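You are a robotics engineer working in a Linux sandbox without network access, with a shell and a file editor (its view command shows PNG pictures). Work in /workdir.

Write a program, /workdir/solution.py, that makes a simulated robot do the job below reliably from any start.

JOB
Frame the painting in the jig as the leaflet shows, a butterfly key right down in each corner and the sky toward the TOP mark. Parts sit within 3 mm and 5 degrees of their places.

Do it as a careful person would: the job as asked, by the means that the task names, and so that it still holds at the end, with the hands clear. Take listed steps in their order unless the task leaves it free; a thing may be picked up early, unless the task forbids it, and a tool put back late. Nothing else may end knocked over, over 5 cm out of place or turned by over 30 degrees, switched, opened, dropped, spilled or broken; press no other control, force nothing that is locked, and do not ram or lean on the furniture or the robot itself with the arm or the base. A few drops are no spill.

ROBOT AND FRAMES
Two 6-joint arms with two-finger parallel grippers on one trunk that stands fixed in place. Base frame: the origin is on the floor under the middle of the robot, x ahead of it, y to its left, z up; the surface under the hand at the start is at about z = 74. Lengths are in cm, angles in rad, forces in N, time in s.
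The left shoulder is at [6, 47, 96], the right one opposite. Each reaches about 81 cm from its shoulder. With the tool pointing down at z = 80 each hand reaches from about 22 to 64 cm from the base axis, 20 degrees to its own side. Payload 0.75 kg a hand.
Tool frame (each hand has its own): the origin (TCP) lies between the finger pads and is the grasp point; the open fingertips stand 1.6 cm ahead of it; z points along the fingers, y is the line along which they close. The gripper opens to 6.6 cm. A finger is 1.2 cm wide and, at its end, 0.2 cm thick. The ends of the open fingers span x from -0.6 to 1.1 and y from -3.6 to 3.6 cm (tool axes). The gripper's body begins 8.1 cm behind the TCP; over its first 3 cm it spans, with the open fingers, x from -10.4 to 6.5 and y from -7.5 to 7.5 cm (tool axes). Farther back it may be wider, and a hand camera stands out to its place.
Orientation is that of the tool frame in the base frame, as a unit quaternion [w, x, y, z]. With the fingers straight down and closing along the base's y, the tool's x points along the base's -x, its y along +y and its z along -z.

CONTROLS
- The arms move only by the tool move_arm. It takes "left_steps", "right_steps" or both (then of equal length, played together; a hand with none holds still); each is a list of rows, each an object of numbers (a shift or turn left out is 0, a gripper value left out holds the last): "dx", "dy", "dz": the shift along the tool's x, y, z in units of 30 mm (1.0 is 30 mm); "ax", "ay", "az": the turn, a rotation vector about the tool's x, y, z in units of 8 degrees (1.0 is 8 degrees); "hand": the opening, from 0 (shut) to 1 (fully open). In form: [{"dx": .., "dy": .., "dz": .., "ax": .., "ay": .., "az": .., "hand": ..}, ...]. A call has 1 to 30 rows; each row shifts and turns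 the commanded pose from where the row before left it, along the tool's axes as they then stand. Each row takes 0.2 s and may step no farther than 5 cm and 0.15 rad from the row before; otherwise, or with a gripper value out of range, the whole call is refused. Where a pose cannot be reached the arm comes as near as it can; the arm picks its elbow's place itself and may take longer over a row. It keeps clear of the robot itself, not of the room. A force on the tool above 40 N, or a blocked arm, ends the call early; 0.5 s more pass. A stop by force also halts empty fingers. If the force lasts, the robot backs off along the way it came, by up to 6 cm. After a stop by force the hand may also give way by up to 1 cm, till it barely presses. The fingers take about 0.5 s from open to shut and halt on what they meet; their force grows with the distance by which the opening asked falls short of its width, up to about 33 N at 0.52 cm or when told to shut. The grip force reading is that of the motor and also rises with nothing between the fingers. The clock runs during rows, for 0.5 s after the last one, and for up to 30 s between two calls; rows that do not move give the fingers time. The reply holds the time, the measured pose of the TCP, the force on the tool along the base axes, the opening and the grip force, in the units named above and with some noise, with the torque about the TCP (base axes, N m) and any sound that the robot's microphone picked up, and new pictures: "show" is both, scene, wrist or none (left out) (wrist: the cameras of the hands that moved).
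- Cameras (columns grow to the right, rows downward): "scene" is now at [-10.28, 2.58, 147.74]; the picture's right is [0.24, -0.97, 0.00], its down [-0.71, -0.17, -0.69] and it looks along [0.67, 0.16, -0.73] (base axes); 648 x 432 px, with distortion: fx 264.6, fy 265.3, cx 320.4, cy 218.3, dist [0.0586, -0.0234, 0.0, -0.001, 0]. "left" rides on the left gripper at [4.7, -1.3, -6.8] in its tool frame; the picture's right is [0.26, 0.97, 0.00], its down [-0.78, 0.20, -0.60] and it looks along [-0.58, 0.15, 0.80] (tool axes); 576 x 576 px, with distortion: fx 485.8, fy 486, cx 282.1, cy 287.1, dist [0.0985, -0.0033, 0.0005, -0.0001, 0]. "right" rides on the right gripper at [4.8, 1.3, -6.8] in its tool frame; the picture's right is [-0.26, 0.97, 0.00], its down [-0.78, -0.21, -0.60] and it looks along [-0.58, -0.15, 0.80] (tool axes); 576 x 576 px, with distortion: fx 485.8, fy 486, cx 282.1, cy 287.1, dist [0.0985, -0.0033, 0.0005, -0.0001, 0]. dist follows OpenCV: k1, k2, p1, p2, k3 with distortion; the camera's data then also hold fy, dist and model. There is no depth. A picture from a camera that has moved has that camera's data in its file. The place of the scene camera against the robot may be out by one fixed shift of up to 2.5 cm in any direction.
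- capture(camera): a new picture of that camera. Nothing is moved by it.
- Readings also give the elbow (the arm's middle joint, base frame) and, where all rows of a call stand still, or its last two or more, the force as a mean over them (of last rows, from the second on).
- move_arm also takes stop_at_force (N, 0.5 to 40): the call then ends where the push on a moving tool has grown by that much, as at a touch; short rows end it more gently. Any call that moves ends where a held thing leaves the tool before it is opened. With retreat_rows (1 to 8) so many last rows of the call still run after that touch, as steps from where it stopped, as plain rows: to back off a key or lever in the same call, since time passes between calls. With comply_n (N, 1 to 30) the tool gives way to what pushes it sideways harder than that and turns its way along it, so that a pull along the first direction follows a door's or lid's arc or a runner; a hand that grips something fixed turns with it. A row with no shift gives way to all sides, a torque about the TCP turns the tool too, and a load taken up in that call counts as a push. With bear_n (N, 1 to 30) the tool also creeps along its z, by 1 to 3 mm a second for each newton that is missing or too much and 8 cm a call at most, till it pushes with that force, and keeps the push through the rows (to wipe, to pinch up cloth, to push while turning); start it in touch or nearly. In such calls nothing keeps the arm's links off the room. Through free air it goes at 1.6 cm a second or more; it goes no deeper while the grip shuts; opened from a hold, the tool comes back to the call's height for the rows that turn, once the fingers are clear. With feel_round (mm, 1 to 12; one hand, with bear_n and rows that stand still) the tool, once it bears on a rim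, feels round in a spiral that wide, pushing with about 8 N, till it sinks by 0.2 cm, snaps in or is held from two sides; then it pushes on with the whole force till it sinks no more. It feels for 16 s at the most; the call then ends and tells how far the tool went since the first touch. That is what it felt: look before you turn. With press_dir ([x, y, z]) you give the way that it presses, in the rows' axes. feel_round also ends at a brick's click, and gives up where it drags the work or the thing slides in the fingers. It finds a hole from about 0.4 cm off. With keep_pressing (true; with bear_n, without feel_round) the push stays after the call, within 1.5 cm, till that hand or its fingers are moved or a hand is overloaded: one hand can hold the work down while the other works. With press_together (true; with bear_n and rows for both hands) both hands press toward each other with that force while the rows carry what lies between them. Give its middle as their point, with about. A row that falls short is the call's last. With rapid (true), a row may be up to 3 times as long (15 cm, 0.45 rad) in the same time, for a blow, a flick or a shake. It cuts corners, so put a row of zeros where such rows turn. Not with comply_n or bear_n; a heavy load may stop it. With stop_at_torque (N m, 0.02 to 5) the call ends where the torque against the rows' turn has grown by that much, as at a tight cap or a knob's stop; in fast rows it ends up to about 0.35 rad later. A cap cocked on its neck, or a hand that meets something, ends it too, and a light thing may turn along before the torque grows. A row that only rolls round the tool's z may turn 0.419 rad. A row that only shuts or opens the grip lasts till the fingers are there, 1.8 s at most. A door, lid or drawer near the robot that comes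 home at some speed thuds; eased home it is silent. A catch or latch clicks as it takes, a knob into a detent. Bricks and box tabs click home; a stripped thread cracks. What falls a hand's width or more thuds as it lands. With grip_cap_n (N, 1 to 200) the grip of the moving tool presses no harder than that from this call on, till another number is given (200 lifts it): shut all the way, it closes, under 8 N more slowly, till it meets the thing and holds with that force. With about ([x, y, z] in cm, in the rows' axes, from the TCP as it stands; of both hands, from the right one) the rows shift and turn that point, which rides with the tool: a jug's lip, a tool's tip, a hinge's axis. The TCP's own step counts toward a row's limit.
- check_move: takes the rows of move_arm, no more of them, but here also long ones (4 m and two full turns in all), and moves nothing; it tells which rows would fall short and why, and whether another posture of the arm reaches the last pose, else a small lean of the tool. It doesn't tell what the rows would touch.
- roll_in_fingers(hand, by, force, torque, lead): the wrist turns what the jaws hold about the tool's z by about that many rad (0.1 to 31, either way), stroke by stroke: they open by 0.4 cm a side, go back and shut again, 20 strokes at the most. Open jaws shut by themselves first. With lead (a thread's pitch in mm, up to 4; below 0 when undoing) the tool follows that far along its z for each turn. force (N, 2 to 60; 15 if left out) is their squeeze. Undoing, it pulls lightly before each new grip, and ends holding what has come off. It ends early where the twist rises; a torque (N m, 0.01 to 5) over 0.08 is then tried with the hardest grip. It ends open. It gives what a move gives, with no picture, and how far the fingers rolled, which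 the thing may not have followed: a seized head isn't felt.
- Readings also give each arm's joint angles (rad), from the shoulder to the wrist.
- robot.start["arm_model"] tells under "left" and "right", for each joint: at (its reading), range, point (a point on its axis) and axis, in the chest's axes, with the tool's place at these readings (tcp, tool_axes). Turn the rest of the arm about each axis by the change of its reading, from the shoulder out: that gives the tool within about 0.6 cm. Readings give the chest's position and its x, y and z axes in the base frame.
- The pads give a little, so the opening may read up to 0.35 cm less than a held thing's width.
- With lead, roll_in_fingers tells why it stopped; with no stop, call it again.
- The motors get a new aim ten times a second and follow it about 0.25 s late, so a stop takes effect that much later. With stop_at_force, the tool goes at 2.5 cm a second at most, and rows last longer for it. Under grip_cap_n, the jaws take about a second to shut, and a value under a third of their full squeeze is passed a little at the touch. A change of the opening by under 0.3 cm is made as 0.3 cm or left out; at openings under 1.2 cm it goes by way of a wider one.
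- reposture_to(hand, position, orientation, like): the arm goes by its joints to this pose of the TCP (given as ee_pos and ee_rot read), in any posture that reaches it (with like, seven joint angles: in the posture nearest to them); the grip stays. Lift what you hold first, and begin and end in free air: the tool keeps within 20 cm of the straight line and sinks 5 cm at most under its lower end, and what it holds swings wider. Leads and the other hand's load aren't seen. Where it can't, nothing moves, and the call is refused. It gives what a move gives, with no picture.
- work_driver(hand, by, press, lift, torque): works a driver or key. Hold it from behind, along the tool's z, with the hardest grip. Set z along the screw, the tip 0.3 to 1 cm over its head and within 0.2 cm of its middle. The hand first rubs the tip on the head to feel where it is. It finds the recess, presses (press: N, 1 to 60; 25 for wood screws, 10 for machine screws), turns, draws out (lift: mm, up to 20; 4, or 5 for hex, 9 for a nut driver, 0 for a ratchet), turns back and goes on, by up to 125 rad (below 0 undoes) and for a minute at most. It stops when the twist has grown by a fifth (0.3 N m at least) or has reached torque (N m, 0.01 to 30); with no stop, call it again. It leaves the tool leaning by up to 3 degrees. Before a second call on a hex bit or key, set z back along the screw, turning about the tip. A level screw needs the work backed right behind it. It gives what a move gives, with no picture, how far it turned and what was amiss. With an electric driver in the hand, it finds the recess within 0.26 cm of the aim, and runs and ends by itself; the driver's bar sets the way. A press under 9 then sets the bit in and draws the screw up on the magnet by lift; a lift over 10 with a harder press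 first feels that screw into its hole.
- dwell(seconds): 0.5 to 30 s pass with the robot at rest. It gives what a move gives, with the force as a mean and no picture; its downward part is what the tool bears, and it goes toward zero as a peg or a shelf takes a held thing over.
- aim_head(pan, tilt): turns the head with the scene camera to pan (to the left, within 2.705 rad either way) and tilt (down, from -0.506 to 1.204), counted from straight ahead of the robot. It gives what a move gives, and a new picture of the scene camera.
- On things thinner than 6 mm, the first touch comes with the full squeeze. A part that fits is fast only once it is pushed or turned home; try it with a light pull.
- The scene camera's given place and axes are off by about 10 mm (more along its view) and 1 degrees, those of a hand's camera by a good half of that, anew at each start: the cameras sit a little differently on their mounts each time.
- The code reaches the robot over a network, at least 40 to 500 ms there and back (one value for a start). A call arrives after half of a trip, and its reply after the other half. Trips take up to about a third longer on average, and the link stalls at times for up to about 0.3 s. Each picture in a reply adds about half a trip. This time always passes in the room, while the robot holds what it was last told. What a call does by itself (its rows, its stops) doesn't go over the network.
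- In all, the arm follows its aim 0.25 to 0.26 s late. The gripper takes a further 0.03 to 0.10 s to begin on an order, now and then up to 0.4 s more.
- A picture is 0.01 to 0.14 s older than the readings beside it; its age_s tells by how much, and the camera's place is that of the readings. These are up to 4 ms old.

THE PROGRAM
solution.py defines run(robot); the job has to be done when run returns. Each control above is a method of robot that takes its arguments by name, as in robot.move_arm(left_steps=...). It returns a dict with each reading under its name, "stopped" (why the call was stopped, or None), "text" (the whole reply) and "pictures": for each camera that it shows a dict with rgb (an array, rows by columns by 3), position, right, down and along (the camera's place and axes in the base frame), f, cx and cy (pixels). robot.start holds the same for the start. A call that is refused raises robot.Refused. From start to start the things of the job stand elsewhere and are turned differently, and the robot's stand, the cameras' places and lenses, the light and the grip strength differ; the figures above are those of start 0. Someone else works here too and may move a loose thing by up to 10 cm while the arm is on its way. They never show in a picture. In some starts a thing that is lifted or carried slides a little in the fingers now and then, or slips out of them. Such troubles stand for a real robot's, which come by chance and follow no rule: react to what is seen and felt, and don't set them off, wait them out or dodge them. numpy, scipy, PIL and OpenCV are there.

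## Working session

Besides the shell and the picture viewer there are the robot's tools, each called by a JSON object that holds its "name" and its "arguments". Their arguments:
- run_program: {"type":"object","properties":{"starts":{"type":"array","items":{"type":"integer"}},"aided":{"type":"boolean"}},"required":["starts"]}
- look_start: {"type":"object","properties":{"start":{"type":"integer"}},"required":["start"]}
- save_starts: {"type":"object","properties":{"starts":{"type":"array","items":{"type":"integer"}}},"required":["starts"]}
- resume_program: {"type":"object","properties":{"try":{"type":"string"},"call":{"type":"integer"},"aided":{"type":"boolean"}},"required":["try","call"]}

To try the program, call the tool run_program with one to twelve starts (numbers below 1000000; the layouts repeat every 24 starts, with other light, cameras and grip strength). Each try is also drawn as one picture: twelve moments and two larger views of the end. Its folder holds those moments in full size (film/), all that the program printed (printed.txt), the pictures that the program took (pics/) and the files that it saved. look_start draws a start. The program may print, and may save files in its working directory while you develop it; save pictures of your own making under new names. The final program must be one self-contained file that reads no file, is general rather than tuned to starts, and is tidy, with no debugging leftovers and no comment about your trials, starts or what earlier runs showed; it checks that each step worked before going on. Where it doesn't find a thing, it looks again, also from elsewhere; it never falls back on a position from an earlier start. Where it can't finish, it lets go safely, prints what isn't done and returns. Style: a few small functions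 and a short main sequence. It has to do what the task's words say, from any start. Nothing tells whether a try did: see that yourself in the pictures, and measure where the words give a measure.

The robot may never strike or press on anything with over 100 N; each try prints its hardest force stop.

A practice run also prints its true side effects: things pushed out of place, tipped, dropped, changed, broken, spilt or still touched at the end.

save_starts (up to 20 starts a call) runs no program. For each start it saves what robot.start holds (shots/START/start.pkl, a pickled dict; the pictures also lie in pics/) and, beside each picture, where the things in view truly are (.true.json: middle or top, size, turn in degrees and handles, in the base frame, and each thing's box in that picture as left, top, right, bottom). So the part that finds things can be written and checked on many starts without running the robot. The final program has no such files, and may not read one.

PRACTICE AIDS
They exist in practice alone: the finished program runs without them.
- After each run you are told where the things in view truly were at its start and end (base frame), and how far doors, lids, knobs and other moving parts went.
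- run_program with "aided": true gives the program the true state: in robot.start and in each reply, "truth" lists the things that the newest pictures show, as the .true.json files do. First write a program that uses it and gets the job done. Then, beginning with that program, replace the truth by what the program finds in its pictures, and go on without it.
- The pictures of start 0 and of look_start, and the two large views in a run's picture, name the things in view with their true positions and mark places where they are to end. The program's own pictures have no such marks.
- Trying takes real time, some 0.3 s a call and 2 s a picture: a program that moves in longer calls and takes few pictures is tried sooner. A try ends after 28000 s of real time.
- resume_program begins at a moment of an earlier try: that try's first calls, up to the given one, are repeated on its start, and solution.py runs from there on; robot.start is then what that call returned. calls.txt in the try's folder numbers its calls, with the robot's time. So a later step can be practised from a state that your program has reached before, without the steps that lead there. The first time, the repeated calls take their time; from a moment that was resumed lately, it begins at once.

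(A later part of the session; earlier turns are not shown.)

```bash
cd /workdir; cat src/a_geometry.py src/b_shapes.py
```

```text
"""Frame a two-panel painting in a jig: four mitred rails, four butterfly keys, two panels.

Lengths are in cm and angles in rad. A pose is a 4 x 4 matrix in the base frame.
"""
import itertools
from collections import namedtuple

import cv2
import numpy as np
from numpy.linalg import inv, norm
from scipy.spatial import ConvexHull
from scipy.spatial.transform import Rotation

DEG = np.pi / 180
TABLE = 74.0
RANDOM = np.random.default_rng(1)


# ---------------------------------------------------------------- poses

def shift(x=0.0, y=0.0, z=0.0):
    pose = np.eye(4)
    pose[:3, 3] = x, y, z
    return pose


def turn(axis, angle):
    """Pose (or stack of poses) turned about axis 0, 1 or 2."""
    angle = np.asarray(angle, float)
    pose = np.broadcast_to(np.eye(4), angle.shape + (4, 4)).copy()
    i, j = (axis + 1) % 3, (axis + 2) % 3
    pose[..., i, i] = pose[..., j, j] = np.cos(angle)
    pose[..., j, i], pose[..., i, j] = np.sin(angle), -np.sin(angle)
    return pose


def planar(x, y, z, yaw):
    return shift(x, y, z) @ turn(2, yaw)


def yaw_of(pose):
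    return np.arctan2(pose[1, 0], pose[0, 0])


def wrap(angle, period=2 * np.pi):
    return (angle + period / 2) % period - period / 2


def carry(pose, points):
    """Points taken from a pose's frame into its parent's."""
    return np.asarray(points, float) @ pose[:3, :3].T + pose[:3, 3]


def screw(twist, centre=np.zeros(3)):
    """The motion that shifts `centre` by twist[:3] and turns about it by twist[3:]."""
    pose = np.eye(4)
    pose[:3, :3] = Rotation.from_rotvec(twist[3:]).as_matrix()
    pose[:3, 3] = twist[:3] + centre - pose[:3, :3] @ centre
    return pose


def between(start, end):
    """Shift and rotation vector, in the base axes, from one pose to another."""
    rotation = Rotation.from_matrix(end[:3, :3] @ start[:3, :3].T)
    return np.r_[end[:3, 3] - start[:3, 3], rotation.as_rotvec()]


STILL = np.zeros((0, 6))


def wobble(pose, shifts, turns):
    """Twists about the base origin: typical shifts along, and turns about, a pose's axes."""
    axes = pose[:3, :3].T
    moves = np.c_[axes * np.reshape(shifts, (-1, 1)), np.zeros((3, 3))]
    spins = axes * np.reshape(turns, (-1, 1))
    modes = np.r_[moves, np.c_[np.cross(pose[:3, 3], spins), spins]]
    return modes[norm(modes, axis=1) > 0]


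# ---------------------------------------------------------------- shapes

class Shape:
    """Visible edges, sampled every millimetre, and the convex solids that hide them."""

    def __init__(self, edges, solids):
        points, tangents = [], []
        for a, b in edges:
            n = max(2, int(norm(b - a) / 0.1))
            points.append(a + np.outer((np.arange(n) + 0.5) / n, b - a))
            tangents.append(np.tile((b - a) / norm(b - a), (n, 1)))
        self.points, self.tangents = np.concatenate(points), np.concatenate(tangents)
        self.solids = solids
        self.planes = [np.unique(ConvexHull(s).equations.round(5), axis=0) for s in solids]
        self.radius = norm(np.concatenate(solids), axis=1).max()

    def hides(self, eye, points):
        """Which points lie behind the shape as seen from the eye (all in the shape's frame)."""
        hidden = np.zeros(len(points), bool)
        for planes in self.planes:
            a = planes[:, :3] @ eye + planes[:, 3] + 0.02
            b = points @ planes[:, :3].T + planes[:, 3] + 0.02
            t = a / np.where(a == b, 1e-9, a - b)
            enter = np.where(a > 0, np.where(b <= 0, t, 1), 0).max(1)
            leave = np.where((a <= 0) & (b > 0), t, 1).min(1)
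            hidden |= enter < leave
        return hidden

    def gap(self, points):
        """Rough signed distance of points from the shape."""
        return np.min([(points @ p[:, :3].T + p[:, 3]).max(-1) for p in self.planes], axis=0)


Body = namedtuple("Body", "shape pose")


def level(outline, z):
    return np.array([(x, y, z) for x, y in outline], float)


def prism(outline, low, high):
    return np.r_[level(outline, low), level(outline, high)]


def ring(corners):
    return list(zip(corners, np.roll(corners, -1, axis=0)))


def oblong(x0, x1, y0, y1):
    return [(x0, y0), (x1, y0), (x1, y1), (x0, y1)]


def box_edges(outline, low, high):
    foot, top = level(outline, low), level(outline, high)
    return ring(foot) + ring(top) + list(zip(foot, top))


HALF = 9.05
RAIL_TOP, RAIL_FACE, LEDGE_TOP, RAIL_WIDTH = 1.8, 3.0, 0.8, 4.3
SOCKET_FLOOR, SOCKET_FROM_TIP = 0.6, 2.1
KEY_HEIGHT, PANEL_HEIGHT, PLATE, BLOCK_TOP = 1.6, 2.0, 1.2, 0.8


def rail_shape():
    """Origin under the middle of the outer face; x along the rail, y toward its ledge."""
    tip = np.array([HALF, 0.0])
    along, into = np.array([-1, 1]) / np.sqrt(2), np.array([-1, -1]) / np.sqrt(2)
    socket = [tip + along * (SOCKET_FROM_TIP + s) + into * d
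              for s, d in ((-0.41, 0), (-0.70, 1.135), (0.70, 1.135), (0.41, 0))]
    end = [tip, *socket, np.array([HALF - RAIL_FACE, RAIL_FACE])]
    knee = np.array([HALF - RAIL_WIDTH, RAIL_WIDTH])
    flip = np.array([-1, 1])
    foot = [tip, knee, knee * flip, tip * flip]
    ledge = level([end[-1], knee, knee * flip, end[-1] * flip], LEDGE_TOP)
    edges = ring(level(end + [p * flip for p in end[::-1]], RAIL_TOP - 0.015))
    edges += ring(level(foot, 0)) + ring(ledge)[:3]
    solids = [prism(foot, 0, SOCKET_FLOOR),
              prism([end[-1], knee, knee * flip, end[-1] * flip], 0, LEDGE_TOP),
              prism([socket[2], socket[3], end[-1], end[-1] * flip, socket[3] * flip,
                     socket[2] * flip], 0, RAIL_TOP),
              prism([(socket[1][0], 0), socket[1], socket[2], socket[2] * flip,
                     socket[1] * flip, (-socket[1][0], 0)], 0, RAIL_TOP),
              prism(oblong(-6, 6, 0, RAIL_FACE), 0, RAIL_TOP)]
    for side in (1, flip):
        edges += [prism([tip * side], 0, RAIL_TOP), prism([knee * side], 0, LEDGE_TOP)]
        solids.append(prism(np.array([tip, socket[0], socket[1], (socket[1][0], 0)]) * side,
                            0, RAIL_TOP))
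        pin = np.array([3.0, 3.65]) * side
        around = np.array([(np.cos(a), np.sin(a)) for a in np.arange(8) * np.pi / 4])
        edges += ring(level(pin + 0.16 * around, 1.38))
        solids.append(np.r_[prism(pin + 0.3 * around, 0.7, 1.2), level(pin + 0.15 * around, 1.38)])
    return Shape(edges, solids)


def key_shape():
    """Origin under the waist; x from end to end. The foot is chamfered, the top bevelled."""
    def bow(inset, z):
        half, waist = 1.1 - inset, 0.385 - 1.03 * inset
        wing = waist + 0.243 * half
        return level([(half, wing), (0, waist), (-half, wing),
                      (-half, -wing), (0, -waist), (half, -wing)], z)
    bows = np.array([bow(0.13, 0), bow(0, 0.3), bow(0, KEY_HEIGHT - 0.09), bow(0.04, KEY_HEIGHT)])
    edges = [edge for corners in bows for edge in ring(corners)]
    edges += [edge for i in (0, 2, 3, 5) for edge in zip(bows[:, i], bows[1:, i])]
    return Shape(edges, [bows[:, half].reshape(-1, 3) for half in ([0, 1, 4, 5], [1, 2, 3, 4])])


def panel_shape():
    """Origin under the middle; x toward the sky."""
    outline = oblong(-5.95, 5.95, -2.925, 2.925)
    return Shape(box_edges(outline, 0, PANEL_HEIGHT), [prism(outline, 0, PANEL_HEIGHT)])


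def jig_shape():
    """Origin on the plate in the middle of the frame; x toward the TOP mark."""
    plate = oblong(-11.1, 12.9, -11.1, 11.1)
    edges = ring(level(plate, 0)) + ring(level(plate, -PLATE))
    edges += ring(level(oblong(11.0, 12.4, -2.19, 2.19), 0))
    solids = [prism(plate, -PLATE, 0)]
    section = [(9.12, 0), (9.12, 0.5), (9.34, BLOCK_TOP), (10.54, BLOCK_TOP), (10.54, 0)]
    for quarter, side in itertools.product(range(4), (1, -1)):
        a, b = (carry(turn(2, quarter * np.pi / 2), [(x, side * y, z) for x, z in section])
                for y in (4.58, 8.58))
        edges += ring(a) + ring(b) + list(zip(a, b))
        solids.append(np.r_[a, b])
    return Shape(edges, solids)


TIP = np.array([0.37, 0.0, 1.6])


def finger_shape():
    """The finger on the tool's +y side when shut, in the tool frame."""
    near, far, back = (0.87, 0, 1.61), (-0.13, 0, 1.59), (0.87, 0.152, 1.61)
    roots = [(1.855, 0.527, -3.475), (-1.925, 0.492, -3.54), (1.9, 2.404, -3.475), (-1.925, 2.4, -3.54)]
    edges = np.array([(near, far), (near, back), (near, roots[0]), (far, roots[1]),
                      (back, roots[2]), ((0.244, 0.178, -0.153), (0.898, 0.527, -3.49))])
    blade = [near, far, back, (-0.13, 0.152, 1.59), *roots]
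    heel = [*roots, *((x, y, z) for x, z in ((2.45, -4.3), (2.5, -6), (-2.2, -6)) for y in (0.55, 2.9))]
    return Shape(edges, [np.array(blade), np.array(heel)])


RAIL, KEY, PANEL, JIG, FINGER = rail_shape(), key_shape(), panel_shape(), jig_shape(), finger_shape()


def fingers(tool, gap):
    return [Body(FINGER, tool @ np.diag([1, side, 1, 1]) @ shift(y=gap / 2)) for side in (1, -1)]
```

```bash
cd /workdir; cat src/c_vision.py src/d_kinematics.py src/e_finding.py
```

```text
# ---------------------------------------------------------------- matching shapes to pictures

Fit = namedtuple("Fit", "motion score count weight")
BINS = 8


class Picture:
    """A picture with its camera's pose (x right, y down, z ahead) and lens."""

    def __init__(self, data):
        self.rgb = np.asarray(data["rgb"])
        self.pose = shift(*data["position"])
        self.pose[:3, :3] = Rotation.from_matrix(
            np.array([data["right"], data["down"], data["along"]]).T).as_matrix()
        self.focal = np.array([data["f"], data.get("fy", data["f"])])
        self.middle = np.array([data["cx"], data["cy"]])
        self.dist = np.array(data.get("dist", np.zeros(5)), float)
        self.size = np.array(self.rgb.shape[1::-1])
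        self.smooth = cv2.GaussianBlur(self.rgb.astype(np.float32), (0, 0), 0.8)
        self.tone = cv2.GaussianBlur(16 * np.sqrt(self.rgb.astype(np.float32)), (0, 0), 0.8)
        self.anchored = False  # whether the jig in it has told the camera's pose
        self.blank([])

    def blank(self, bodies):
        """Leave out the pixels that show these bodies."""
        self.clear, self.maps = ~self.silhouette(bodies, 5), {}

    def project(self, points):
        local = (np.asarray(points, float) - self.pose[:3, 3]) @ self.pose[:3, :3]
        x, y = np.moveaxis(local[..., :2] / np.maximum(local[..., 2:], 0.2), -1, 0)
        k1, k2, p1, p2, k3 = self.dist
        r = np.minimum(x * x + y * y, 2.5)
        gain = 1 + r * (k1 + r * (k2 + r * k3))
        bent = [x * gain + 2 * p1 * x * y + p2 * (r + 2 * x * x),
                y * gain + 2 * p2 * x * y + p1 * (r + 2 * y * y)]
        return np.stack(bent, -1) * self.focal + self.middle

    def on_plane(self, pixels, z):
        """Where the rays of these pixels meet the level plane at height z."""
        flat = (np.reshape(pixels, (-1, 1, 2)) - self.middle) / self.focal
        rays = np.c_[cv2.undistortPoints(flat, np.eye(3), self.dist)[:, 0], np.ones(len(flat))]
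        rays = rays @ self.pose[:3, :3].T
        return self.pose[:3, 3] + rays * (z - self.pose[2, 3]) / np.minimum(rays[:, 2:], -1e-3)

    def shows(self, pixels, border=4, mask=True):
        inside = ((pixels >= border) & (pixels < self.size - border)).all(-1)
        u, v = np.moveaxis(np.clip(pixels, 0, self.size - 1).round().astype(int), -1, 0)
        return inside & (self.clear & mask)[v, u]

    def silhouette(self, bodies, grow=0):
        mask = np.zeros(self.rgb.shape[:2], np.uint8)
        for body in bodies:
            for solid in body.shape.solids:
                pixels = np.clip(self.project(carry(body.pose, solid)), -4000, 4000)
                cv2.fillConvexPoly(mask, cv2.convexHull(pixels.round().astype(np.int32)), 1)
        return cv2.dilate(mask, np.ones((2 * grow + 1,) * 2, np.uint8)) > 0

    def edge_map(self, scale):
        """Edge strength (0 to 1) for each direction of the normal, in cells of `scale` pixels."""
        if scale not in self.maps and scale == 1:
            gx, gy = (cv2.Sobel(self.tone, cv2.CV_32F, *d, scale=0.25) for d in ((1, 0), (0, 1)))
            xx, xy, yy = (cv2.GaussianBlur((a * b).sum(2), (0, 0), 0.8)
                          for a, b in ((gx, gx), (gx, gy), (gy, gy)))
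            double = np.arange(BINS, dtype=np.float32)[:, None, None] * (2 * np.pi / BINS)
            ridge = np.hypot(xx - yy, 2 * xy) + 1e-6
            facing = np.maximum((np.cos(double) * (xx - yy) + np.sin(double) * 2 * xy) / ridge, 0)
            self.maps[1] = facing ** 2 * (self.clear * ridge / (ridge + 250)).astype(np.float32)
        elif scale not in self.maps:
            self.maps[scale] = np.array([
                cv2.GaussianBlur(cv2.dilate(layer, np.ones((scale, scale), np.uint8))
                                 [scale // 2::scale, scale // 2::scale], (0, 0), 0.7)
                for layer in self.edge_map(1)])
        return self.maps[scale]


class Outline:
    """The edge points of some bodies that one picture can show, evenly spread over it."""

    def __init__(self, picture, bodies, screens, motion):
        self.picture = picture
        bodies = [Body(b.shape, motion @ b.pose) for b in bodies]
        points = np.concatenate([carry(b.pose, b.shape.points) for b in bodies])
        tangents = np.concatenate([b.shape.tangents @ b.pose[:3, :3].T for b in bodies])
        pixels = picture.project(points)
        run = picture.project(points + 0.01 * tangents) - pixels
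        length = norm(run, axis=1) + 1e-9
        keep = (np.diff(np.cumsum(length * 10) // 4, prepend=0) > 0) & picture.shows(pixels)
        for body in bodies + list(screens):
            back = inv(body.pose)
            keep[keep] = ~body.shape.hides(carry(back, picture.pose[:3, 3]), carry(back, points[keep]))
        self.points = carry(inv(motion), points[keep])
        self.normals = (run / length[:, None])[keep] @ np.array([[0, -1], [1, 0]])

    def linearise(self, motion, modes):
        """Pixels after the motion, and how each mode (a twist) moves them."""
        points = carry(motion, self.points)
        pixels = self.picture.project(points)
        moved = points[:, None] + 1e-3 * (modes[:, :3] + np.cross(modes[:, 3:], points[:, None]))
        return pixels, (self.picture.project(moved) - pixels[:, None]) * 1e3

    def edges(self, pixels, window):
        """Offset along each normal to the best edge within the window, and its strength."""
        steps = np.arange(-window - 1, window + 1.01, 0.5)
        side = self.normals @ np.array([[0, 1], [-1, 0]])
        grid = pixels[:, None] + steps[:, None] * self.normals[:, None]
        profile = sum(cv2.remap(self.picture.tone, (grid + k * side[:, None]).astype(np.float32), None,
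                                cv2.INTER_LINEAR) for k in (-2, -1, 0, 1, 2)) / 5
        slope = norm(profile[:, 2:] - profile[:, :-2], axis=2)
        before, here, after = slope[:, :-2], slope[:, 1:-1], slope[:, 2:]
        steps = steps[2:-2]
        peak = (here >= before) & (here >= after) & self.picture.shows(grid[:, 2:-2], 1)
        strength = peak * here ** 2 / (here ** 2 + 25)
        best = np.arange(len(pixels)), (strength * here ** 0.3 * np.exp(-(steps / window) ** 2)).argmax(1)
        bend = np.minimum(before[best] - 2 * here[best] + after[best], -1e-6)
        return steps[best[1]] + np.clip(0.25 * (before[best] - after[best]) / bend, -0.3, 0.3), strength[best]


def coarse_guesses(outlines, modes, centre, spread):
    """The few most promising mixes of the modes round `centre`, by a search from coarse to fine."""
    parts = []
    motion = screw_of(centre, modes, outlines)
    for outline in outlines:
        few = slice(None, None, 1 + len(outline.points) * len(outlines) // 260)
        pixels, moves = outline.linearise(motion, modes)
        normals = outline.normals[few]
        bins = np.round(np.arctan2(normals[:, 1], normals[:, 0]) * BINS / np.pi).astype(int) % BINS
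        parts.append((outline.picture, pixels[few], moves[few], normals, bins))
    across = np.concatenate([np.einsum("nkd,nd->nk", p[2], p[3]) for p in parts])
    firmness = across.T @ across / len(across)

    def scatter(shape, pixels):
        """Random mixes that move the edges by about so many pixels, and no more than the modes allow."""
        root = np.linalg.cholesky(inv(np.eye(len(modes)) + firmness / pixels ** 2))
        return RANDOM.normal(size=(*shape, len(modes))) @ root.T

    def merit(mixes, scale):
        total = 0
        for picture, pixels, moves, _, bins in parts:
            layers = picture.edge_map(scale)
            cells = ((pixels + np.tensordot(mixes - centre, moves, (1, 1)) + 0.5) / scale).astype(int)
            u, v = np.moveaxis(np.clip(cells, 0, np.array(layers.shape[:0:-1]) - 1), -1, 0)
            total = total + (layers[bins, v, u] * ((u == cells[..., 0]) & (v == cells[..., 1]))).sum(1)
        return total / len(across) - 0.003 * (mixes ** 2).sum(1)

    reach = min(np.sqrt(np.trace(firmness)), 2 * spread)
    scales = [s for s in (8, 4, 2) if s < reach / 2.5] + [1]
    mixes = centre + 1.2 * scatter([int(np.clip(200 * reach, 400, 5000))], spread)
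    mixes[0] = centre
    mixes = mixes[np.argsort(-merit(mixes, scales[0]))[:32]]
    for scale in np.repeat(scales, 3):
        tries = mixes[:, None] + scatter((len(mixes), 24), 0.6 * scale) * 0.8
        tries[:, 0] = mixes
        merits = merit(tries.reshape(-1, len(modes)), scale).reshape(len(mixes), -1)
        mixes = tries[np.arange(len(mixes)), merits.argmax(1)]
        mixes = mixes[np.argsort(-merits.max(1))[:max(8, int(len(mixes) * 0.9))]]
    distinct = [mixes[0]]
    for mix in mixes:
        if min(np.std(across @ (mix - other)) for other in distinct) > 1.2:
            distinct.append(mix)
    return distinct[:3]


def polish(outlines, modes, mix, windows):
    """Robust least squares on the distances to the nearest edges."""
    for window in windows:
        motion = screw_of(mix, modes, outlines)
        slopes, offsets, strengths = [], [], []
        for outline in outlines:
            pixels, moves = outline.linearise(motion, np.eye(6))
            offset, strength = outline.edges(pixels, window)
            slopes.append(np.einsum("nkd,nd->nk", moves, outline.normals))
            offsets.append(offset)
            strengths.append(strength)
        slopes, offsets, strengths = map(np.concatenate, (slopes, offsets, strengths))
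        across, step = slopes @ modes.T, np.zeros(len(mix))
        for _ in range(4):
            miss = offsets - across @ step
            weights = strengths / (1 + (miss / (0.3 * window)) ** 2) ** 2
            step = np.linalg.solve(across.T @ (across * weights[:, None]) + np.eye(len(mix)),
                                   across.T @ (weights * offsets) - mix)
        mix = mix + step
    score = np.mean(strengths * np.exp(-(miss / 1.0) ** 2))
    return mix, score, slopes.T @ (slopes * weights[:, None])


def screw_of(mix, modes, outlines):
    twist = mix @ modes
    centre = np.concatenate([o.points for o in outlines]).mean(0)
    return screw(np.r_[twist[:3] + np.cross(twist[3:], centre), twist[3:]], centre)


def align(jobs, modes):
    """The rigid motion that lays bodies onto their edges in pictures.

    jobs: (picture, bodies to match, bodies that may hide them) for each picture.
    modes: twists of one standard deviation each, along which the motion is sought.
    """
    def outlines_after(motion):
        found = [Outline(*job, motion) for job in jobs]
        return [o for o in found if len(o.points) >= 8]

    best, best_merit = Fit(np.eye(4), 0.0, 0, np.zeros((6, 6))), -np.inf
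    best_mix = np.zeros(len(modes))
    for spread in (1000, 10, 3):
        outlines = outlines_after(best.motion)
        if not outlines:
            break
        guesses = coarse_guesses(outlines, modes, best_mix, spread)
        guesses.append(polish(outlines, modes, guesses[0], (14, 12, 9, 6, 4) if spread > 3 else (5, 4))[0])
        for mix in guesses:
            seen = outlines_after(screw_of(mix, modes, outlines))
            if seen:
                mix, score, weight = polish(seen, modes, mix, (3, 3, 2, 2, 1.5))
                if score - 0.003 * mix @ mix > best_merit:
                    best_merit, best_mix = score - 0.003 * mix @ mix, mix
                    best = Fit(screw_of(mix, modes, seen), score, sum(len(o.points) for o in seen), weight)
    return best


# ---------------------------------------------------------------- kinematics

UPPER_ARM, UPPER_ARM_OFFSET, FOREARM, HAND = 30.0, 5.955, 30.0, 19.98
LOWEST = np.array([-3.03, -1.8, 0.33, -3.03, 0.15, -3.035])
HIGHEST = np.array([3.03, 1.215, 3.08, 3.03, 2.18, 3.035])
MASSES = ((1, 0.8, (2, 0, 20.6)), (2, 0.32, (0, 0, 10.5)), (3, 0.41, (0, 0, -4.9)),
          (4, 0.115, (0, 0, 4.7)), (5, 0.84, (-1, 0, 11)))


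def links(sign, q):
    """Poses of the six joints and of the tool; sign is 1 for the left arm, -1 for the right."""
    q = np.moveaxis(q, -1, 0)
    steps = [shift(6, 47 * sign, 96) @ turn(2, -sign * q[0]), turn(1, q[1]),
             shift(UPPER_ARM_OFFSET, 0, UPPER_ARM) @ turn(1, q[2]),
             shift(z=FOREARM) @ turn(2, -sign * q[3]), turn(1, q[4]),
             turn(2, -sign * q[5]), shift(z=HAND)]
    return list(itertools.accumulate(steps, np.matmul))


def forward(sign, q):
    return links(sign, q)[-1]


def jacobian(sign, q, point=np.zeros(3)):
    """Shift of a point of the tool and turn of the tool, in the base axes, for each joint's turn."""
    *joints, tool = links(sign, q)
    axes = np.array([j[:3, 1] if i in (1, 2, 4) else -sign * j[:3, 2] for i, j in enumerate(joints)])
    levers = carry(tool, point) - np.array([j[:3, 3] for j in joints])
    return np.c_[np.cross(axes, levers), axes].T


def weight_torques(sign, q):
    """Torque of the arm's own weight on each joint, in N m."""
    *joints, tool = links(sign, q)
    torques = np.zeros(6)
    for link, mass, centre in MASSES:
        lift = jacobian(sign, q, carry(inv(tool) @ joints[link], centre))[2]
        torques[:link + 1] -= 0.0981 * mass * lift[:link + 1]
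    return torques


def inverse(sign, tool):
    """Joint angles for a tool pose or a stack of them; not finite where it is out of reach."""
    wrist = tool[..., :3, 3] - HAND * tool[..., :3, 2] - [6, 47 * sign, 96]
    x, y, z = np.moveaxis(wrist, -1, 0)
    upper, offset = np.hypot(UPPER_ARM, UPPER_ARM_OFFSET), np.arctan2(UPPER_ARM_OFFSET, UPPER_ARM)
    cosine = ((wrist ** 2).sum(-1) - upper ** 2 - FOREARM ** 2) / (2 * upper * FOREARM)
    bend = np.arccos(np.where(np.abs(cosine) <= 1, cosine, np.nan))
    lean = np.arctan2(np.hypot(x, y), z) - np.arctan2(FOREARM * np.sin(bend), upper + FOREARM * cosine)
    heading = np.arctan2(y, x)
    rest = turn(1, -lean - bend) @ turn(2, -heading) @ tool
    return np.stack([-sign * heading, lean - offset, bend + offset,
                     -sign * np.arctan2(rest[..., 1, 2], rest[..., 0, 2]),
                     np.arccos(np.clip(rest[..., 2, 2], -1, 1)),
                     -sign * np.arctan2(rest[..., 2, 1], -rest[..., 2, 0])], -1)


def within_limits(q, margin=0.0):
    return ((q >= LOWEST + margin) & (q <= HIGHEST - margin)).all(-1)


def pointing(heading, tilt):
    """Tool turned so that its camera looks toward `heading`, the fingers tilted that way."""
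    return turn(2, heading) @ turn(1, np.pi - np.asarray(tilt))


# ---------------------------------------------------------------- finding things by their colours

# Colour as a multiple of the table's grey, and how far its log brightness and hue may stray.
COLOURS = {"walnut": ((0.6, 0.465, 0.4), 0.7, 0.25), "wood": ((1.4, 1.28, 1.05), 0.3, 0.22),
           "barn": ((1.33, 0.6, 0.6), 0.5, 0.45), "spruce": ((0.52, 0.74, 0.56), 0.55, 0.24),
           "lawn": ((1.08, 1.2, 0.7), 0.4, 0.25), "sky": ((1.14, 1.28, 1.4), 0.3, 0.15)}
Kind = namedtuple("Kind", "name shape height cell turns patches")


def panel_kind(motif):
    return Kind(motif + " panel", PANEL, PANEL_HEIGHT, 0.4, 24, [
        (motif, 0.55, oblong(-3, 1.5, -1.8, 1.8)), ("lawn", 0.25, oblong(-5.7, -3.8, -2.7, 2.7)),
        ("sky", 0.2, oblong(3.8, 5.7, -2.7, 2.7))])


JIGS = Kind("jig", JIG, 0, 0.6, 48, [
    ("wood", 2.5, oblong(-11.1, 12.9, -11.1, 11.1)), ("wood", -1.9, oblong(-13.1, 14.9, -13.1, 13.1))])
RAILS = Kind("rail", RAIL, 1.3, 0.35, 36, [
    ("walnut", 1.8, [(-8.9, 0), (8.9, 0), (4.8, 4.1), (-4.8, 4.1)]),
    ("walnut", -1.5, [(-10.9, -0.9), (10.9, -0.9), (5.1, 5.0), (-5.1, 5.0)]),
    ("table", 0.5, oblong(-11, 11, -2.5, 6.5)), ("table", -0.3, oblong(-6, 6, 0.5, 3.5))])
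KEYS = Kind("key", KEY, 1.3, 0.2, 1, [
    ("wood", 0.7, oblong(-0.4, 0.4, -0.4, 0.4)), ("wood", -1.2, oblong(-2.6, 2.6, -2.6, 2.6)),
    ("table", 0.7, oblong(-3, 3, -3, 3)), ("table", -0.7, oblong(-0.7, 0.7, -0.7, 0.7))])
BARNS, SPRUCES = panel_kind("barn"), panel_kind("spruce")


def against_table(picture):
    """Log colour of each pixel over the table's, which is taken from the plain grey pixels round it."""
    colour = np.log(picture.smooth + 1)
    small = cv2.resize(colour, None, fx=0.25, fy=0.25, interpolation=cv2.INTER_AREA)
    light = small.mean(-1)
    pixels = np.stack(np.indices(light.shape)[::-1], -1) * 4 + 1.5
    x, y, _ = picture.on_plane(pixels, TABLE).T.reshape(3, *light.shape)
    plain = (small.std(-1) < 0.085) & (light > np.log(70)) & (norm(np.gradient(light), axis=0) < 0.035)
    plain &= picture.shows(pixels, 0) & (np.abs(x - 50) < 25) & (np.abs(y - 5) < 50)
    grey = np.median(small[plain], axis=0) if plain.sum() > 30 else np.full(3, np.log(150), np.float32)
    small -= grey
    plain &= (np.abs(small.mean(-1)) < 0.25) & (small.std(-1) < 0.035)
    weight = cv2.GaussianBlur(plain.astype(np.float32), (0, 0), 7)[..., None] + 0.005
    drift = cv2.GaussianBlur(small * plain[..., None], (0, 0), 7) / weight
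    return colour - grey - cv2.resize(drift, colour.shape[1::-1])


def likeness(colours, name):
    """How well (0 to 1) log colours against the table's match a named colour."""
    def match(off, brightness, hue):
        light = off.mean(-1)
        miss = (light / brightness) ** 2 + ((off - light[..., None]) ** 2).sum(-1) / hue ** 2
        return (1 / (1 + miss ** 2)).astype(np.float32)

    table = match(colours, np.where(colours.mean(-1) > 0, 0.14, 0.7), 0.1)
    if name == "table":
        return table
    ratio, brightness, hue = COLOURS[name]
    return (1 - table) * match(colours - np.log(ratio), brightness, hue)


def spot(picture, kind, area, extent, known=(), floor=TABLE, most=6):
    """Likely poses of a kind of thing in an area (x0, x1, y0, y1), as (score, pose), best first.

    What lies outside the table's extent, or behind known bodies, counts neither way.
    """
    half = int(max(norm(outline, axis=1).max() for *_, outline in kind.patches) / kind.cell) + 1
    xs, ys = (np.arange(low - half * kind.cell, high + half * kind.cell, kind.cell)
              for low, high in (area[:2], area[2:]))
    grid = np.stack(np.broadcast_arrays(xs[None], ys[:, None], floor + kind.height), -1)
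    pixels = picture.project(grid)
    valid = (picture.shows(pixels, 1, ~picture.silhouette(known, 1)) & lookup(extent, grid)).astype(np.float32)
    colours = cv2.remap(against_table(picture), pixels.astype(np.float32), None, cv2.INTER_LINEAR)
    maps = {colour: valid * likeness(colours, colour) for colour, *_ in kind.patches}
    yaws = np.arange(kind.turns) * 2 * np.pi / kind.turns
    scores = np.zeros((kind.turns, len(ys) - 2 * half, len(xs) - 2 * half), np.float32)
    for i, yaw in enumerate(yaws):
        for n, (colour, weight, outline) in enumerate(kind.patches):
            corners = carry(turn(2, yaw), level(outline, 0))[:, :2] / kind.cell + half
            patch = cv2.fillConvexPoly(np.zeros((2 * half + 1,) * 2, np.float32),
                                       (corners * 16).round().astype(np.int32), 1, shift=4)
            seen, total = (cv2.matchTemplate(m, patch / patch.sum(), cv2.TM_CCORR)
                           for m in (valid, maps[colour]))
            scores[i] += weight * total / np.maximum(seen, 0.6) - (n == 0) * (seen < 0.4)
    found, best = [], scores.max(0)
    for _ in range(most):
        v, u = np.unravel_index(best.argmax(), best.shape)
        pose = planar(xs[u + half], ys[v + half], floor, yaws[scores[:, v, u].argmax()])
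        found.append((best[v, u], pose))
        best[kind.shape.gap(carry(inv(pose), grid[half:-half, half:-half])) < 1.8] = -9
    return found
```

```bash
cd /workdir; cat src/f_arm.py src/g_maps.py
```

```text
# ---------------------------------------------------------------- the arms

OPEN = 6.6
DROOP = np.array([0, 2.3, 2.7, 8, 7, 0]) * 1e-3       # rad that a joint gives for each N m of weight
STICK = np.array([3.5, 13, 9, 3.8, 3.3, 6.3]) * 1e-3  # rad by which friction holds a joint back
BRISK = np.array([3, 9, 9, 4, 7, 4]) * 1e-3           # rad for each cm at which a joint turns steadily
RUN_UP = 2.5
STIFFNESS = np.array([100, 245, 250, 48, 110, 20])    # N m for each rad
USUAL_WEIGHT = np.array([0, 8.5, 4, 0, 0, 0])
# What the readings miss, by its usual size: each joint's zero, its give under weight, the shoulder's
# place, the tool's place on the wrist, and a part for each joint that passes with the posture.
ZERO, GIVE, SHOULDER, WRIST, PASSING = slice(6), slice(6, 12), slice(12, 15), slice(15, 21), slice(21, 27)
ERRORS = np.r_[np.full(6, 1.6 * DEG), np.array([0, 0.15, 0.4, 1, 1, 0]) * DEG, 2.5, 2.5, 0.3,
               np.full(3, 0.15), np.full(3, 0.3 * DEG), np.array([0.08, 0.08, 0.1, 0.2, 0.2, 0.2]) * DEG]


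class Trouble(Exception):
    """A step did not work out."""


class Arm:
    """One arm with its camera. It learns from pictures where its tool truly is."""

    def __init__(self, robot, side):
        self.robot, self.side, self.sign = robot, side, 1 if side == "left" else -1
        self.error, self.doubt = np.zeros(len(ERRORS)), np.diag(ERRORS ** 2)
        reply = robot.dwell(seconds=0.5)
        self.q = self.angles(reply)
        self.read(reply)
        self.aim = self.q - DROOP * weight_torques(self.sign, self.q)
        self.heading = np.zeros(6)
        self.mount = self.given_mount = inv(forward(self.sign, self.q)) @ self.capture().pose
        self.held = self.grip = self.taken = None

    def angles(self, reply):
        """The joint readings, which are coarse, refined by the reading of the tool's pose."""
        q, pose = np.delete(reply[self.side + "_joint angles"], 2), shift(*reply[self.side + "_ee_pos"])
        pose[:3, :3] = Rotation.from_quat(np.roll(reply[self.side + "_ee_rot"], -1)).as_matrix()
        weights = np.repeat([0.06, 1], 3)
        slopes = jacobian(self.sign, q) * weights[:, None]
        return q + np.linalg.solve(slopes.T @ slopes + np.eye(6),
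                                   slopes.T @ (weights * between(forward(self.sign, q), pose)))

    def read(self, reply):
        self.track(self.angles(reply))
        self.gap = reply[self.side + "_finger_gap"]

    def track(self, q):
        keep = np.ones(len(ERRORS))
        keep[PASSING] = np.exp(-norm(q - self.q) / 0.4 - 0.03)
        self.error = self.error * keep
        self.doubt = self.doubt * np.outer(keep, keep) + np.diag((1 - keep ** 2) * ERRORS ** 2)
        self.q = q

    # ---- where the tool truly is

    def tool(self, q=None, error=None):
        q, e = self.q if q is None else q, self.error if error is None else error
        q = q + e[ZERO] + e[PASSING] + e[GIVE] * (weight_torques(self.sign, q) - USUAL_WEIGHT)
        return shift(*e[SHOULDER]) @ forward(self.sign, q) @ screw(e[WRIST])

    def rough_tools(self, q):
        e = self.error
        return shift(*e[SHOULDER]) @ forward(self.sign, q + e[ZERO]) @ screw(e[WRIST])

    def rough_joints(self, tools):
        e = self.error
        return inverse(self.sign, shift(*-e[SHOULDER]) @ tools @ inv(screw(e[WRIST]))) - e[ZERO]

    def joints(self, tool):
        """The readings at which the tool truly has a pose."""
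        q = self.rough_joints(tool) - self.error[PASSING]
        if np.isfinite(q).all():
            q = q - self.error[GIVE] * (weight_torques(self.sign, q) - USUAL_WEIGHT)
        if not within_limits(q):
            raise Trouble(f"the {self.side} hand cannot reach there")
        return q

    def sensitivity(self):
        """The tool's twist about the base origin for each of the errors."""
        tool = self.tool()
        steps = [twist_of(tool, self.tool(error=self.error + 1e-5 * e)) for e in np.eye(len(ERRORS))]
        return np.array(steps).T * 1e5

    def modes(self):
        """Twists by which the tool may be off."""
        slopes, floor = self.sensitivity(), wobble(self.tool(), 0.05, 0.2 * DEG)
        return np.linalg.cholesky(2 * slopes @ self.doubt @ slopes.T + floor.T @ floor).T

    def learn(self, picture, fit, loose=STILL):
        """Take in a fit to this hand's picture. Along the loose modes the things may be off, not the hand."""
        weight = fit.weight / (1 + fit.count / 25)
        pull = loose @ weight
        weight = weight - pull.T @ np.linalg.solve(pull @ loose.T + np.eye(len(loose)), pull)
        slopes, tool = self.sensitivity(), self.tool()
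        gain = self.doubt @ slopes.T @ np.linalg.solve(
            np.eye(6) + weight @ slopes @ self.doubt @ slopes.T, weight)
        self.error = self.error + gain @ twist_of(tool, inv(fit.motion) @ tool)
        self.doubt = self.doubt - gain @ slopes @ self.doubt
        self.doubt = (self.doubt + self.doubt.T) / 2
        picture.pose = self.camera()

    # ---- moving

    def send(self, aims, gap=None):
        """Command these joint angles, one a row."""
        poses = forward(self.sign, np.array([self.aim, *aims]))
        rows = []
        for step in inv(poses[:-1]) @ poses[1:]:
            values = np.r_[step[:3, 3] / 3, Rotation.from_matrix(step[:3, :3]).as_rotvec() / (8 * DEG)]
            rows.append(dict(zip(("dx", "dy", "dz", "ax", "ay", "az"), values.tolist())))
        if gap is not None:
            rows[0]["hand"] = float(np.clip(gap / OPEN, 0, 1))
        for first in range(0, len(rows), 30):
            try:
                reply = self.robot.move_arm(**{self.side + "_steps": rows[first:first + 30]}, show="none")
            except self.robot.Refused as refusal:
                raise Trouble(f"a move was refused: {refusal}") from None
            self.read(reply)
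            self.aim = aims[first:first + 30][-1]
            if reply["stopped"] or "short by" in reply["text"]:
                self.regain()
                raise Trouble(f"the {self.side} arm was stopped: {reply['stopped'] or 'out of reach'}")

    def regain(self):
        """Make the commanded pose known again, where the arm stands."""
        self.aim, self.heading = self.q - DROOP * weight_torques(self.sign, self.q), np.zeros(6)
        pose = forward(self.sign, self.aim)
        try:
            self.read(self.robot.reposture_to(
                hand=self.side, position=pose[:3, 3].tolist(), like=np.insert(self.aim, 2, 0).tolist(),
                orientation=np.roll(Rotation.from_matrix(pose[:3, :3]).as_quat(), 1).tolist()))
        except self.robot.Refused:
            pass

    def follow(self, waypoints, stride=4.0, gap=None):
        """Go through joint readings in rows of `stride` cm, leading each joint by its droop and friction."""
        aims, last = [self.aim], self.q
        for q in waypoints:
            self.heading = np.where(np.abs(q - last) > 0.002, np.sign(q - last), self.heading)
            lead = self.heading * STICK - DROOP * weight_torques(self.sign, q)
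            aims += spaced(self.sign, aims[-1], last + lead, 4.0)
            aims += spaced(self.sign, aims[-1], q + lead, stride)
            last = q
        self.send(aims[1:] + aims[-1:], gap)

    def slide(self, tool, stride=1.0, gap=None):
        """Take the tool to a pose in a roughly straight line."""
        start = self.tool()
        twist = between(start, tool)
        count = 1 + int(norm(twist[:3]) / 2)
        self.follow([self.joints(screw(twist * (i + 1) / count, start[:3, 3]) @ start) for i in range(count)],
                    stride, gap)

    def pushing(self, point, force):
        """How far to aim beyond a touch so that a point of the tool presses straight down."""
        return -0.01 * force * jacobian(self.sign, self.q, point)[2] / STIFFNESS

    def bear(self, point, force):
        """Press down with a point of the tool for a moment, and tell how low it got."""
        rest, push = self.aim, self.pushing(point, force)
        self.send([rest + share * push for share in (0.15, 0.3, 0.45, 0.6, 0.8, 1, 1, 1)])
        lowest = carry(self.tool(), point)[2]
        self.send([rest + share * push for share in (0.6, 0.2, 0, 0)])
        return lowest

    def feel_down(self):
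        """Let the robot feel round for the hole under the held part."""
        self.read(self.robot.move_arm(**{self.side + "_steps": [{}] * 3}, bear_n=12, feel_round=3,
                                      press_dir=(-self.tool()[2, :3]).tolist(), show="none"))
        self.regain()

    def fingers_to(self, gap):
        self.send([self.aim] * 4, gap)

    def capture(self):
        return Picture(self.robot.capture(camera=self.side)["pictures"][self.side])

    def look(self):
        """A picture from this hand."""
        picture = self.capture()
        self.track(inverse(self.sign, picture.pose @ inv(self.given_mount)))
        picture.pose = self.camera()
        return picture

    def camera(self):
        return self.tool() @ self.mount

    def find_mount(self):
        """Measure how the camera sits on the gripper, from the fingers that it shows."""
        for gaps in ((3.5, OPEN), (2.5, 5, OPEN), (4.2, OPEN)):
            jobs = []
            for gap in gaps:
                self.fingers_to(gap)
                picture = self.look()
                picture.pose = self.mount
                jobs.append((picture, fingers(np.eye(4), self.gap), []))
            fit = align(jobs, wobble(self.mount, 0.55, 0.5 * DEG))
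            if fit.score > 0.6:
                break
        self.mount = inv(fit.motion) @ self.mount


class Glide:
    """A straight run of the fingertips to a pose, during which every joint keeps turning its own way.

    Friction then holds each joint back by the same amount every time, and that amount is learnt and led.
    `goal` is a function that gives the tool's pose at the end, by the newest knowledge.
    """

    def __init__(self, arm, goal, way):
        q, spins = arm.joints(goal()), RANDOM.normal(size=(4000, 3)) * 0.5 * DEG
        twists = np.c_[np.tile(way / norm(way), (len(spins), 1)), spins]
        rates = np.linalg.solve(jacobian(arm.sign, q, TIP), twists.T).T
        costs = 3 * (np.maximum(1 - np.abs(rates) / BRISK, 0) ** 2).sum(1) + norm(spins / DEG, axis=1) ** 2
        best = (costs + 9 * ~within_limits(q - 6 * rates, 0.03)).argmin()
        self.arm, self.goal, self.twist, self.ways = arm, goal, twists[best], np.sign(rates[best])
        self.lead, self.gain = self.ways * STICK, 1.0

    def pose(self, short):
        """The tool's pose so far short of the goal."""
        goal = self.goal()
        return screw(-self.twist * np.repeat([short, min(short, 4.5)], 3), carry(goal, TIP)) @ goal

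    def aim_for(self, q):
        return q + self.lead - DROOP * weight_torques(self.arm.sign, q)

    def to(self, short, gap=None):
        """Stop so far short of the goal, after backing off for a run-up if there is no room for one."""
        arm, q = self.arm, self.arm.joints(self.pose(short))
        if ((q - arm.q) * self.ways / BRISK).min() < 0.3:
            back = arm.joints(self.pose(short + RUN_UP))
            arm.follow([back], 1.5)
        else:
            back = arm.q
        aims = spaced(arm.sign, arm.aim, self.aim_for(back), 4.0)
        self.run(aims + spaced(arm.sign, aims[-1], self.aim_for(q), 0.7), gap)
        self.lead = self.lead + self.gain * (q - arm.q)
        self.gain = max(0.5, 0.85 * self.gain)

    def on(self, short, beyond=0.0, force=0.0):
        """Go on from a stop to the goal, or aim beyond it. With a force, press down on the way."""
        arm = self.arm
        end = self.pose(self.miss(short)[1] / self.twist[2] - beyond)
        step = arm.joints(end) - arm.joints(self.pose(short))
        if force:
            push = arm.pushing(TIP, force)
            self.run([arm.aim + way * step + share * push for way, share in (
                (0.2, 0), (0.4, 0), (0.45, 0.1), (0.45, 0.2), (0.45, 0.35), (0.45, 0.5), (0.45, 0.7),
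                (0.45, 1), (0.45, 1), (0.45, 1), (0.7, 0.7), (1, 0.3), (1, 0))])
        else:
            self.run(spaced(arm.sign, arm.aim, arm.aim + step, 0.25))

    def run(self, aims, gap=None):
        self.arm.heading = self.ways
        self.arm.send(aims + aims[-1:] * 2, gap)

    def miss(self, short, points=TIP[None]):
        """How far, at worst, some points of the tool are beside where they should be, and how far above."""
        off = carry(self.arm.tool(), points) - carry(self.pose(short), points)
        above = off[:, 2].mean()
        off -= above * self.twist[:3] / self.twist[2]
        return norm(off[:, :2], axis=1).max(), above


def twist_of(start, end):
    """The twist about the base origin that takes one pose to another near it."""
    step = between(start, end)
    return np.r_[step[:3] - np.cross(step[3:], start[:3, 3]), step[3:]]


def spaced(sign, start, end, stride):
    """Joint angles from start (left out) to end, close enough to each other for one row."""
    poses = forward(sign, start + np.outer(np.linspace(0, 1, 21), end - start))
    turns = Rotation.from_matrix(poses[:-1, :3, :3].transpose(0, 2, 1) @ poses[1:, :3, :3]).magnitude()
    count = 1 + int(20 * max(norm(np.diff(poses[:, :3, 3], axis=0), axis=1).max() / stride, turns.max() / 0.135))
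    return list(start + np.outer(np.arange(1, count + 1) / count, end - start))


# ---------------------------------------------------------------- maps of the bench

CELL = 0.25
CORNER = np.array([0.0, -70.0])
GRID = np.stack(np.meshgrid(np.arange(0, 100, CELL), np.arange(-70, 70, CELL)), -1)
WORKTOP = (20, 86, -54, 56)


def disc(radius):
    return cv2.getStructuringElement(cv2.MORPH_ELLIPSE, (2 * int(round(radius)) + 1,) * 2)


def over_grid(picture, mask, z):
    """A mask of pixels, read at each point of the grid at some height."""
    pixels = picture.project(np.dstack([GRID, np.full(GRID.shape[:2], z)]))
    return cv2.remap(mask.astype(np.uint8), pixels.astype(np.float32), None, cv2.INTER_NEAREST)


def large_patches(mask, least):
    _, labels, stats, _ = cv2.connectedComponentsWithStats(mask.astype(np.uint8), connectivity=4)
    return np.isin(labels, 1 + np.flatnonzero(stats[1:, 4] > least))


def bare_table(picture):
    """Mask of the pixels of the scene picture that show the table, with the shaded gaps between slats."""
    colours = against_table(picture)
    grey = cv2.morphologyEx((likeness(colours, "table") > 0.62).astype(np.uint8), cv2.MORPH_OPEN, disc(1))
    timber = ((colours[..., 0] - colours[..., 2] > 0.35) & (colours[..., 0] > 0)).astype(np.uint8)
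    return large_patches(grey | cv2.morphologyEx(timber, cv2.MORPH_BLACKHAT, disc(5)), 1000)


def table_extent(picture):
    bare = over_grid(picture, bare_table(picture), TABLE) * (GRID[..., 0] > 22)
    box = cv2.minAreaRect(cv2.findNonZero(large_patches(bare, 0.03 * bare.sum()).astype(np.uint8)))
    return cv2.fillConvexPoly(np.zeros_like(bare), cv2.boxPoints(box).round().astype(np.int32), 1) > 0


def obstacle_heights(picture, extent, known):
    """Heights of whatever else stands on the table.

    A thing is taken to reach as high as the picture shows no table behind the line up from its foot.
    """
    other = (~bare_table(picture) & ~picture.silhouette(known, 4)).astype(np.uint8)
    other = large_patches(cv2.morphologyEx(other, cv2.MORPH_OPEN, disc(2)), 170)
    standing = cv2.erode(extent.astype(np.uint8), disc(2 / CELL))
    heights = np.zeros(extent.shape, np.float32)
    for z in np.arange(0, 28, 0.7):
        standing &= over_grid(picture, other, TABLE + z)
        heights += 0.7 * standing
    heights = cv2.morphologyEx(heights, cv2.MORPH_OPEN, disc(2))
    heights[GRID[..., 0] < 22] = 4
    heights[norm(np.abs(GRID) - [6, 47], axis=-1) < 13] = 22
    return TABLE + cv2.dilate(heights, disc(1 / CELL))


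def lookup(table, points):
    u, v = np.moveaxis(np.nan_to_num((points[..., :2] - CORNER) / CELL).round().astype(int), -1, 0)
    return table[np.clip(v, 0, table.shape[0] - 1), np.clip(u, 0, table.shape[1] - 1)]


def raised(heights, bodies, margin):
    """A height map with some bodies added, each grown sideways by the margin."""
    layer = np.zeros_like(heights)
    solids = [carry(body.pose, solid) for body in bodies for solid in body.shape.solids]
    for solid in sorted(solids, key=lambda s: s[:, 2].max()):
        corners = ((solid[:, :2] - CORNER) / CELL * 16).round().astype(np.int32)
        cv2.fillConvexPoly(layer, cv2.convexHull(corners), solid[:, 2].max(), shift=4)
    return np.maximum(heights, cv2.dilate(layer, disc(margin / CELL)))
```

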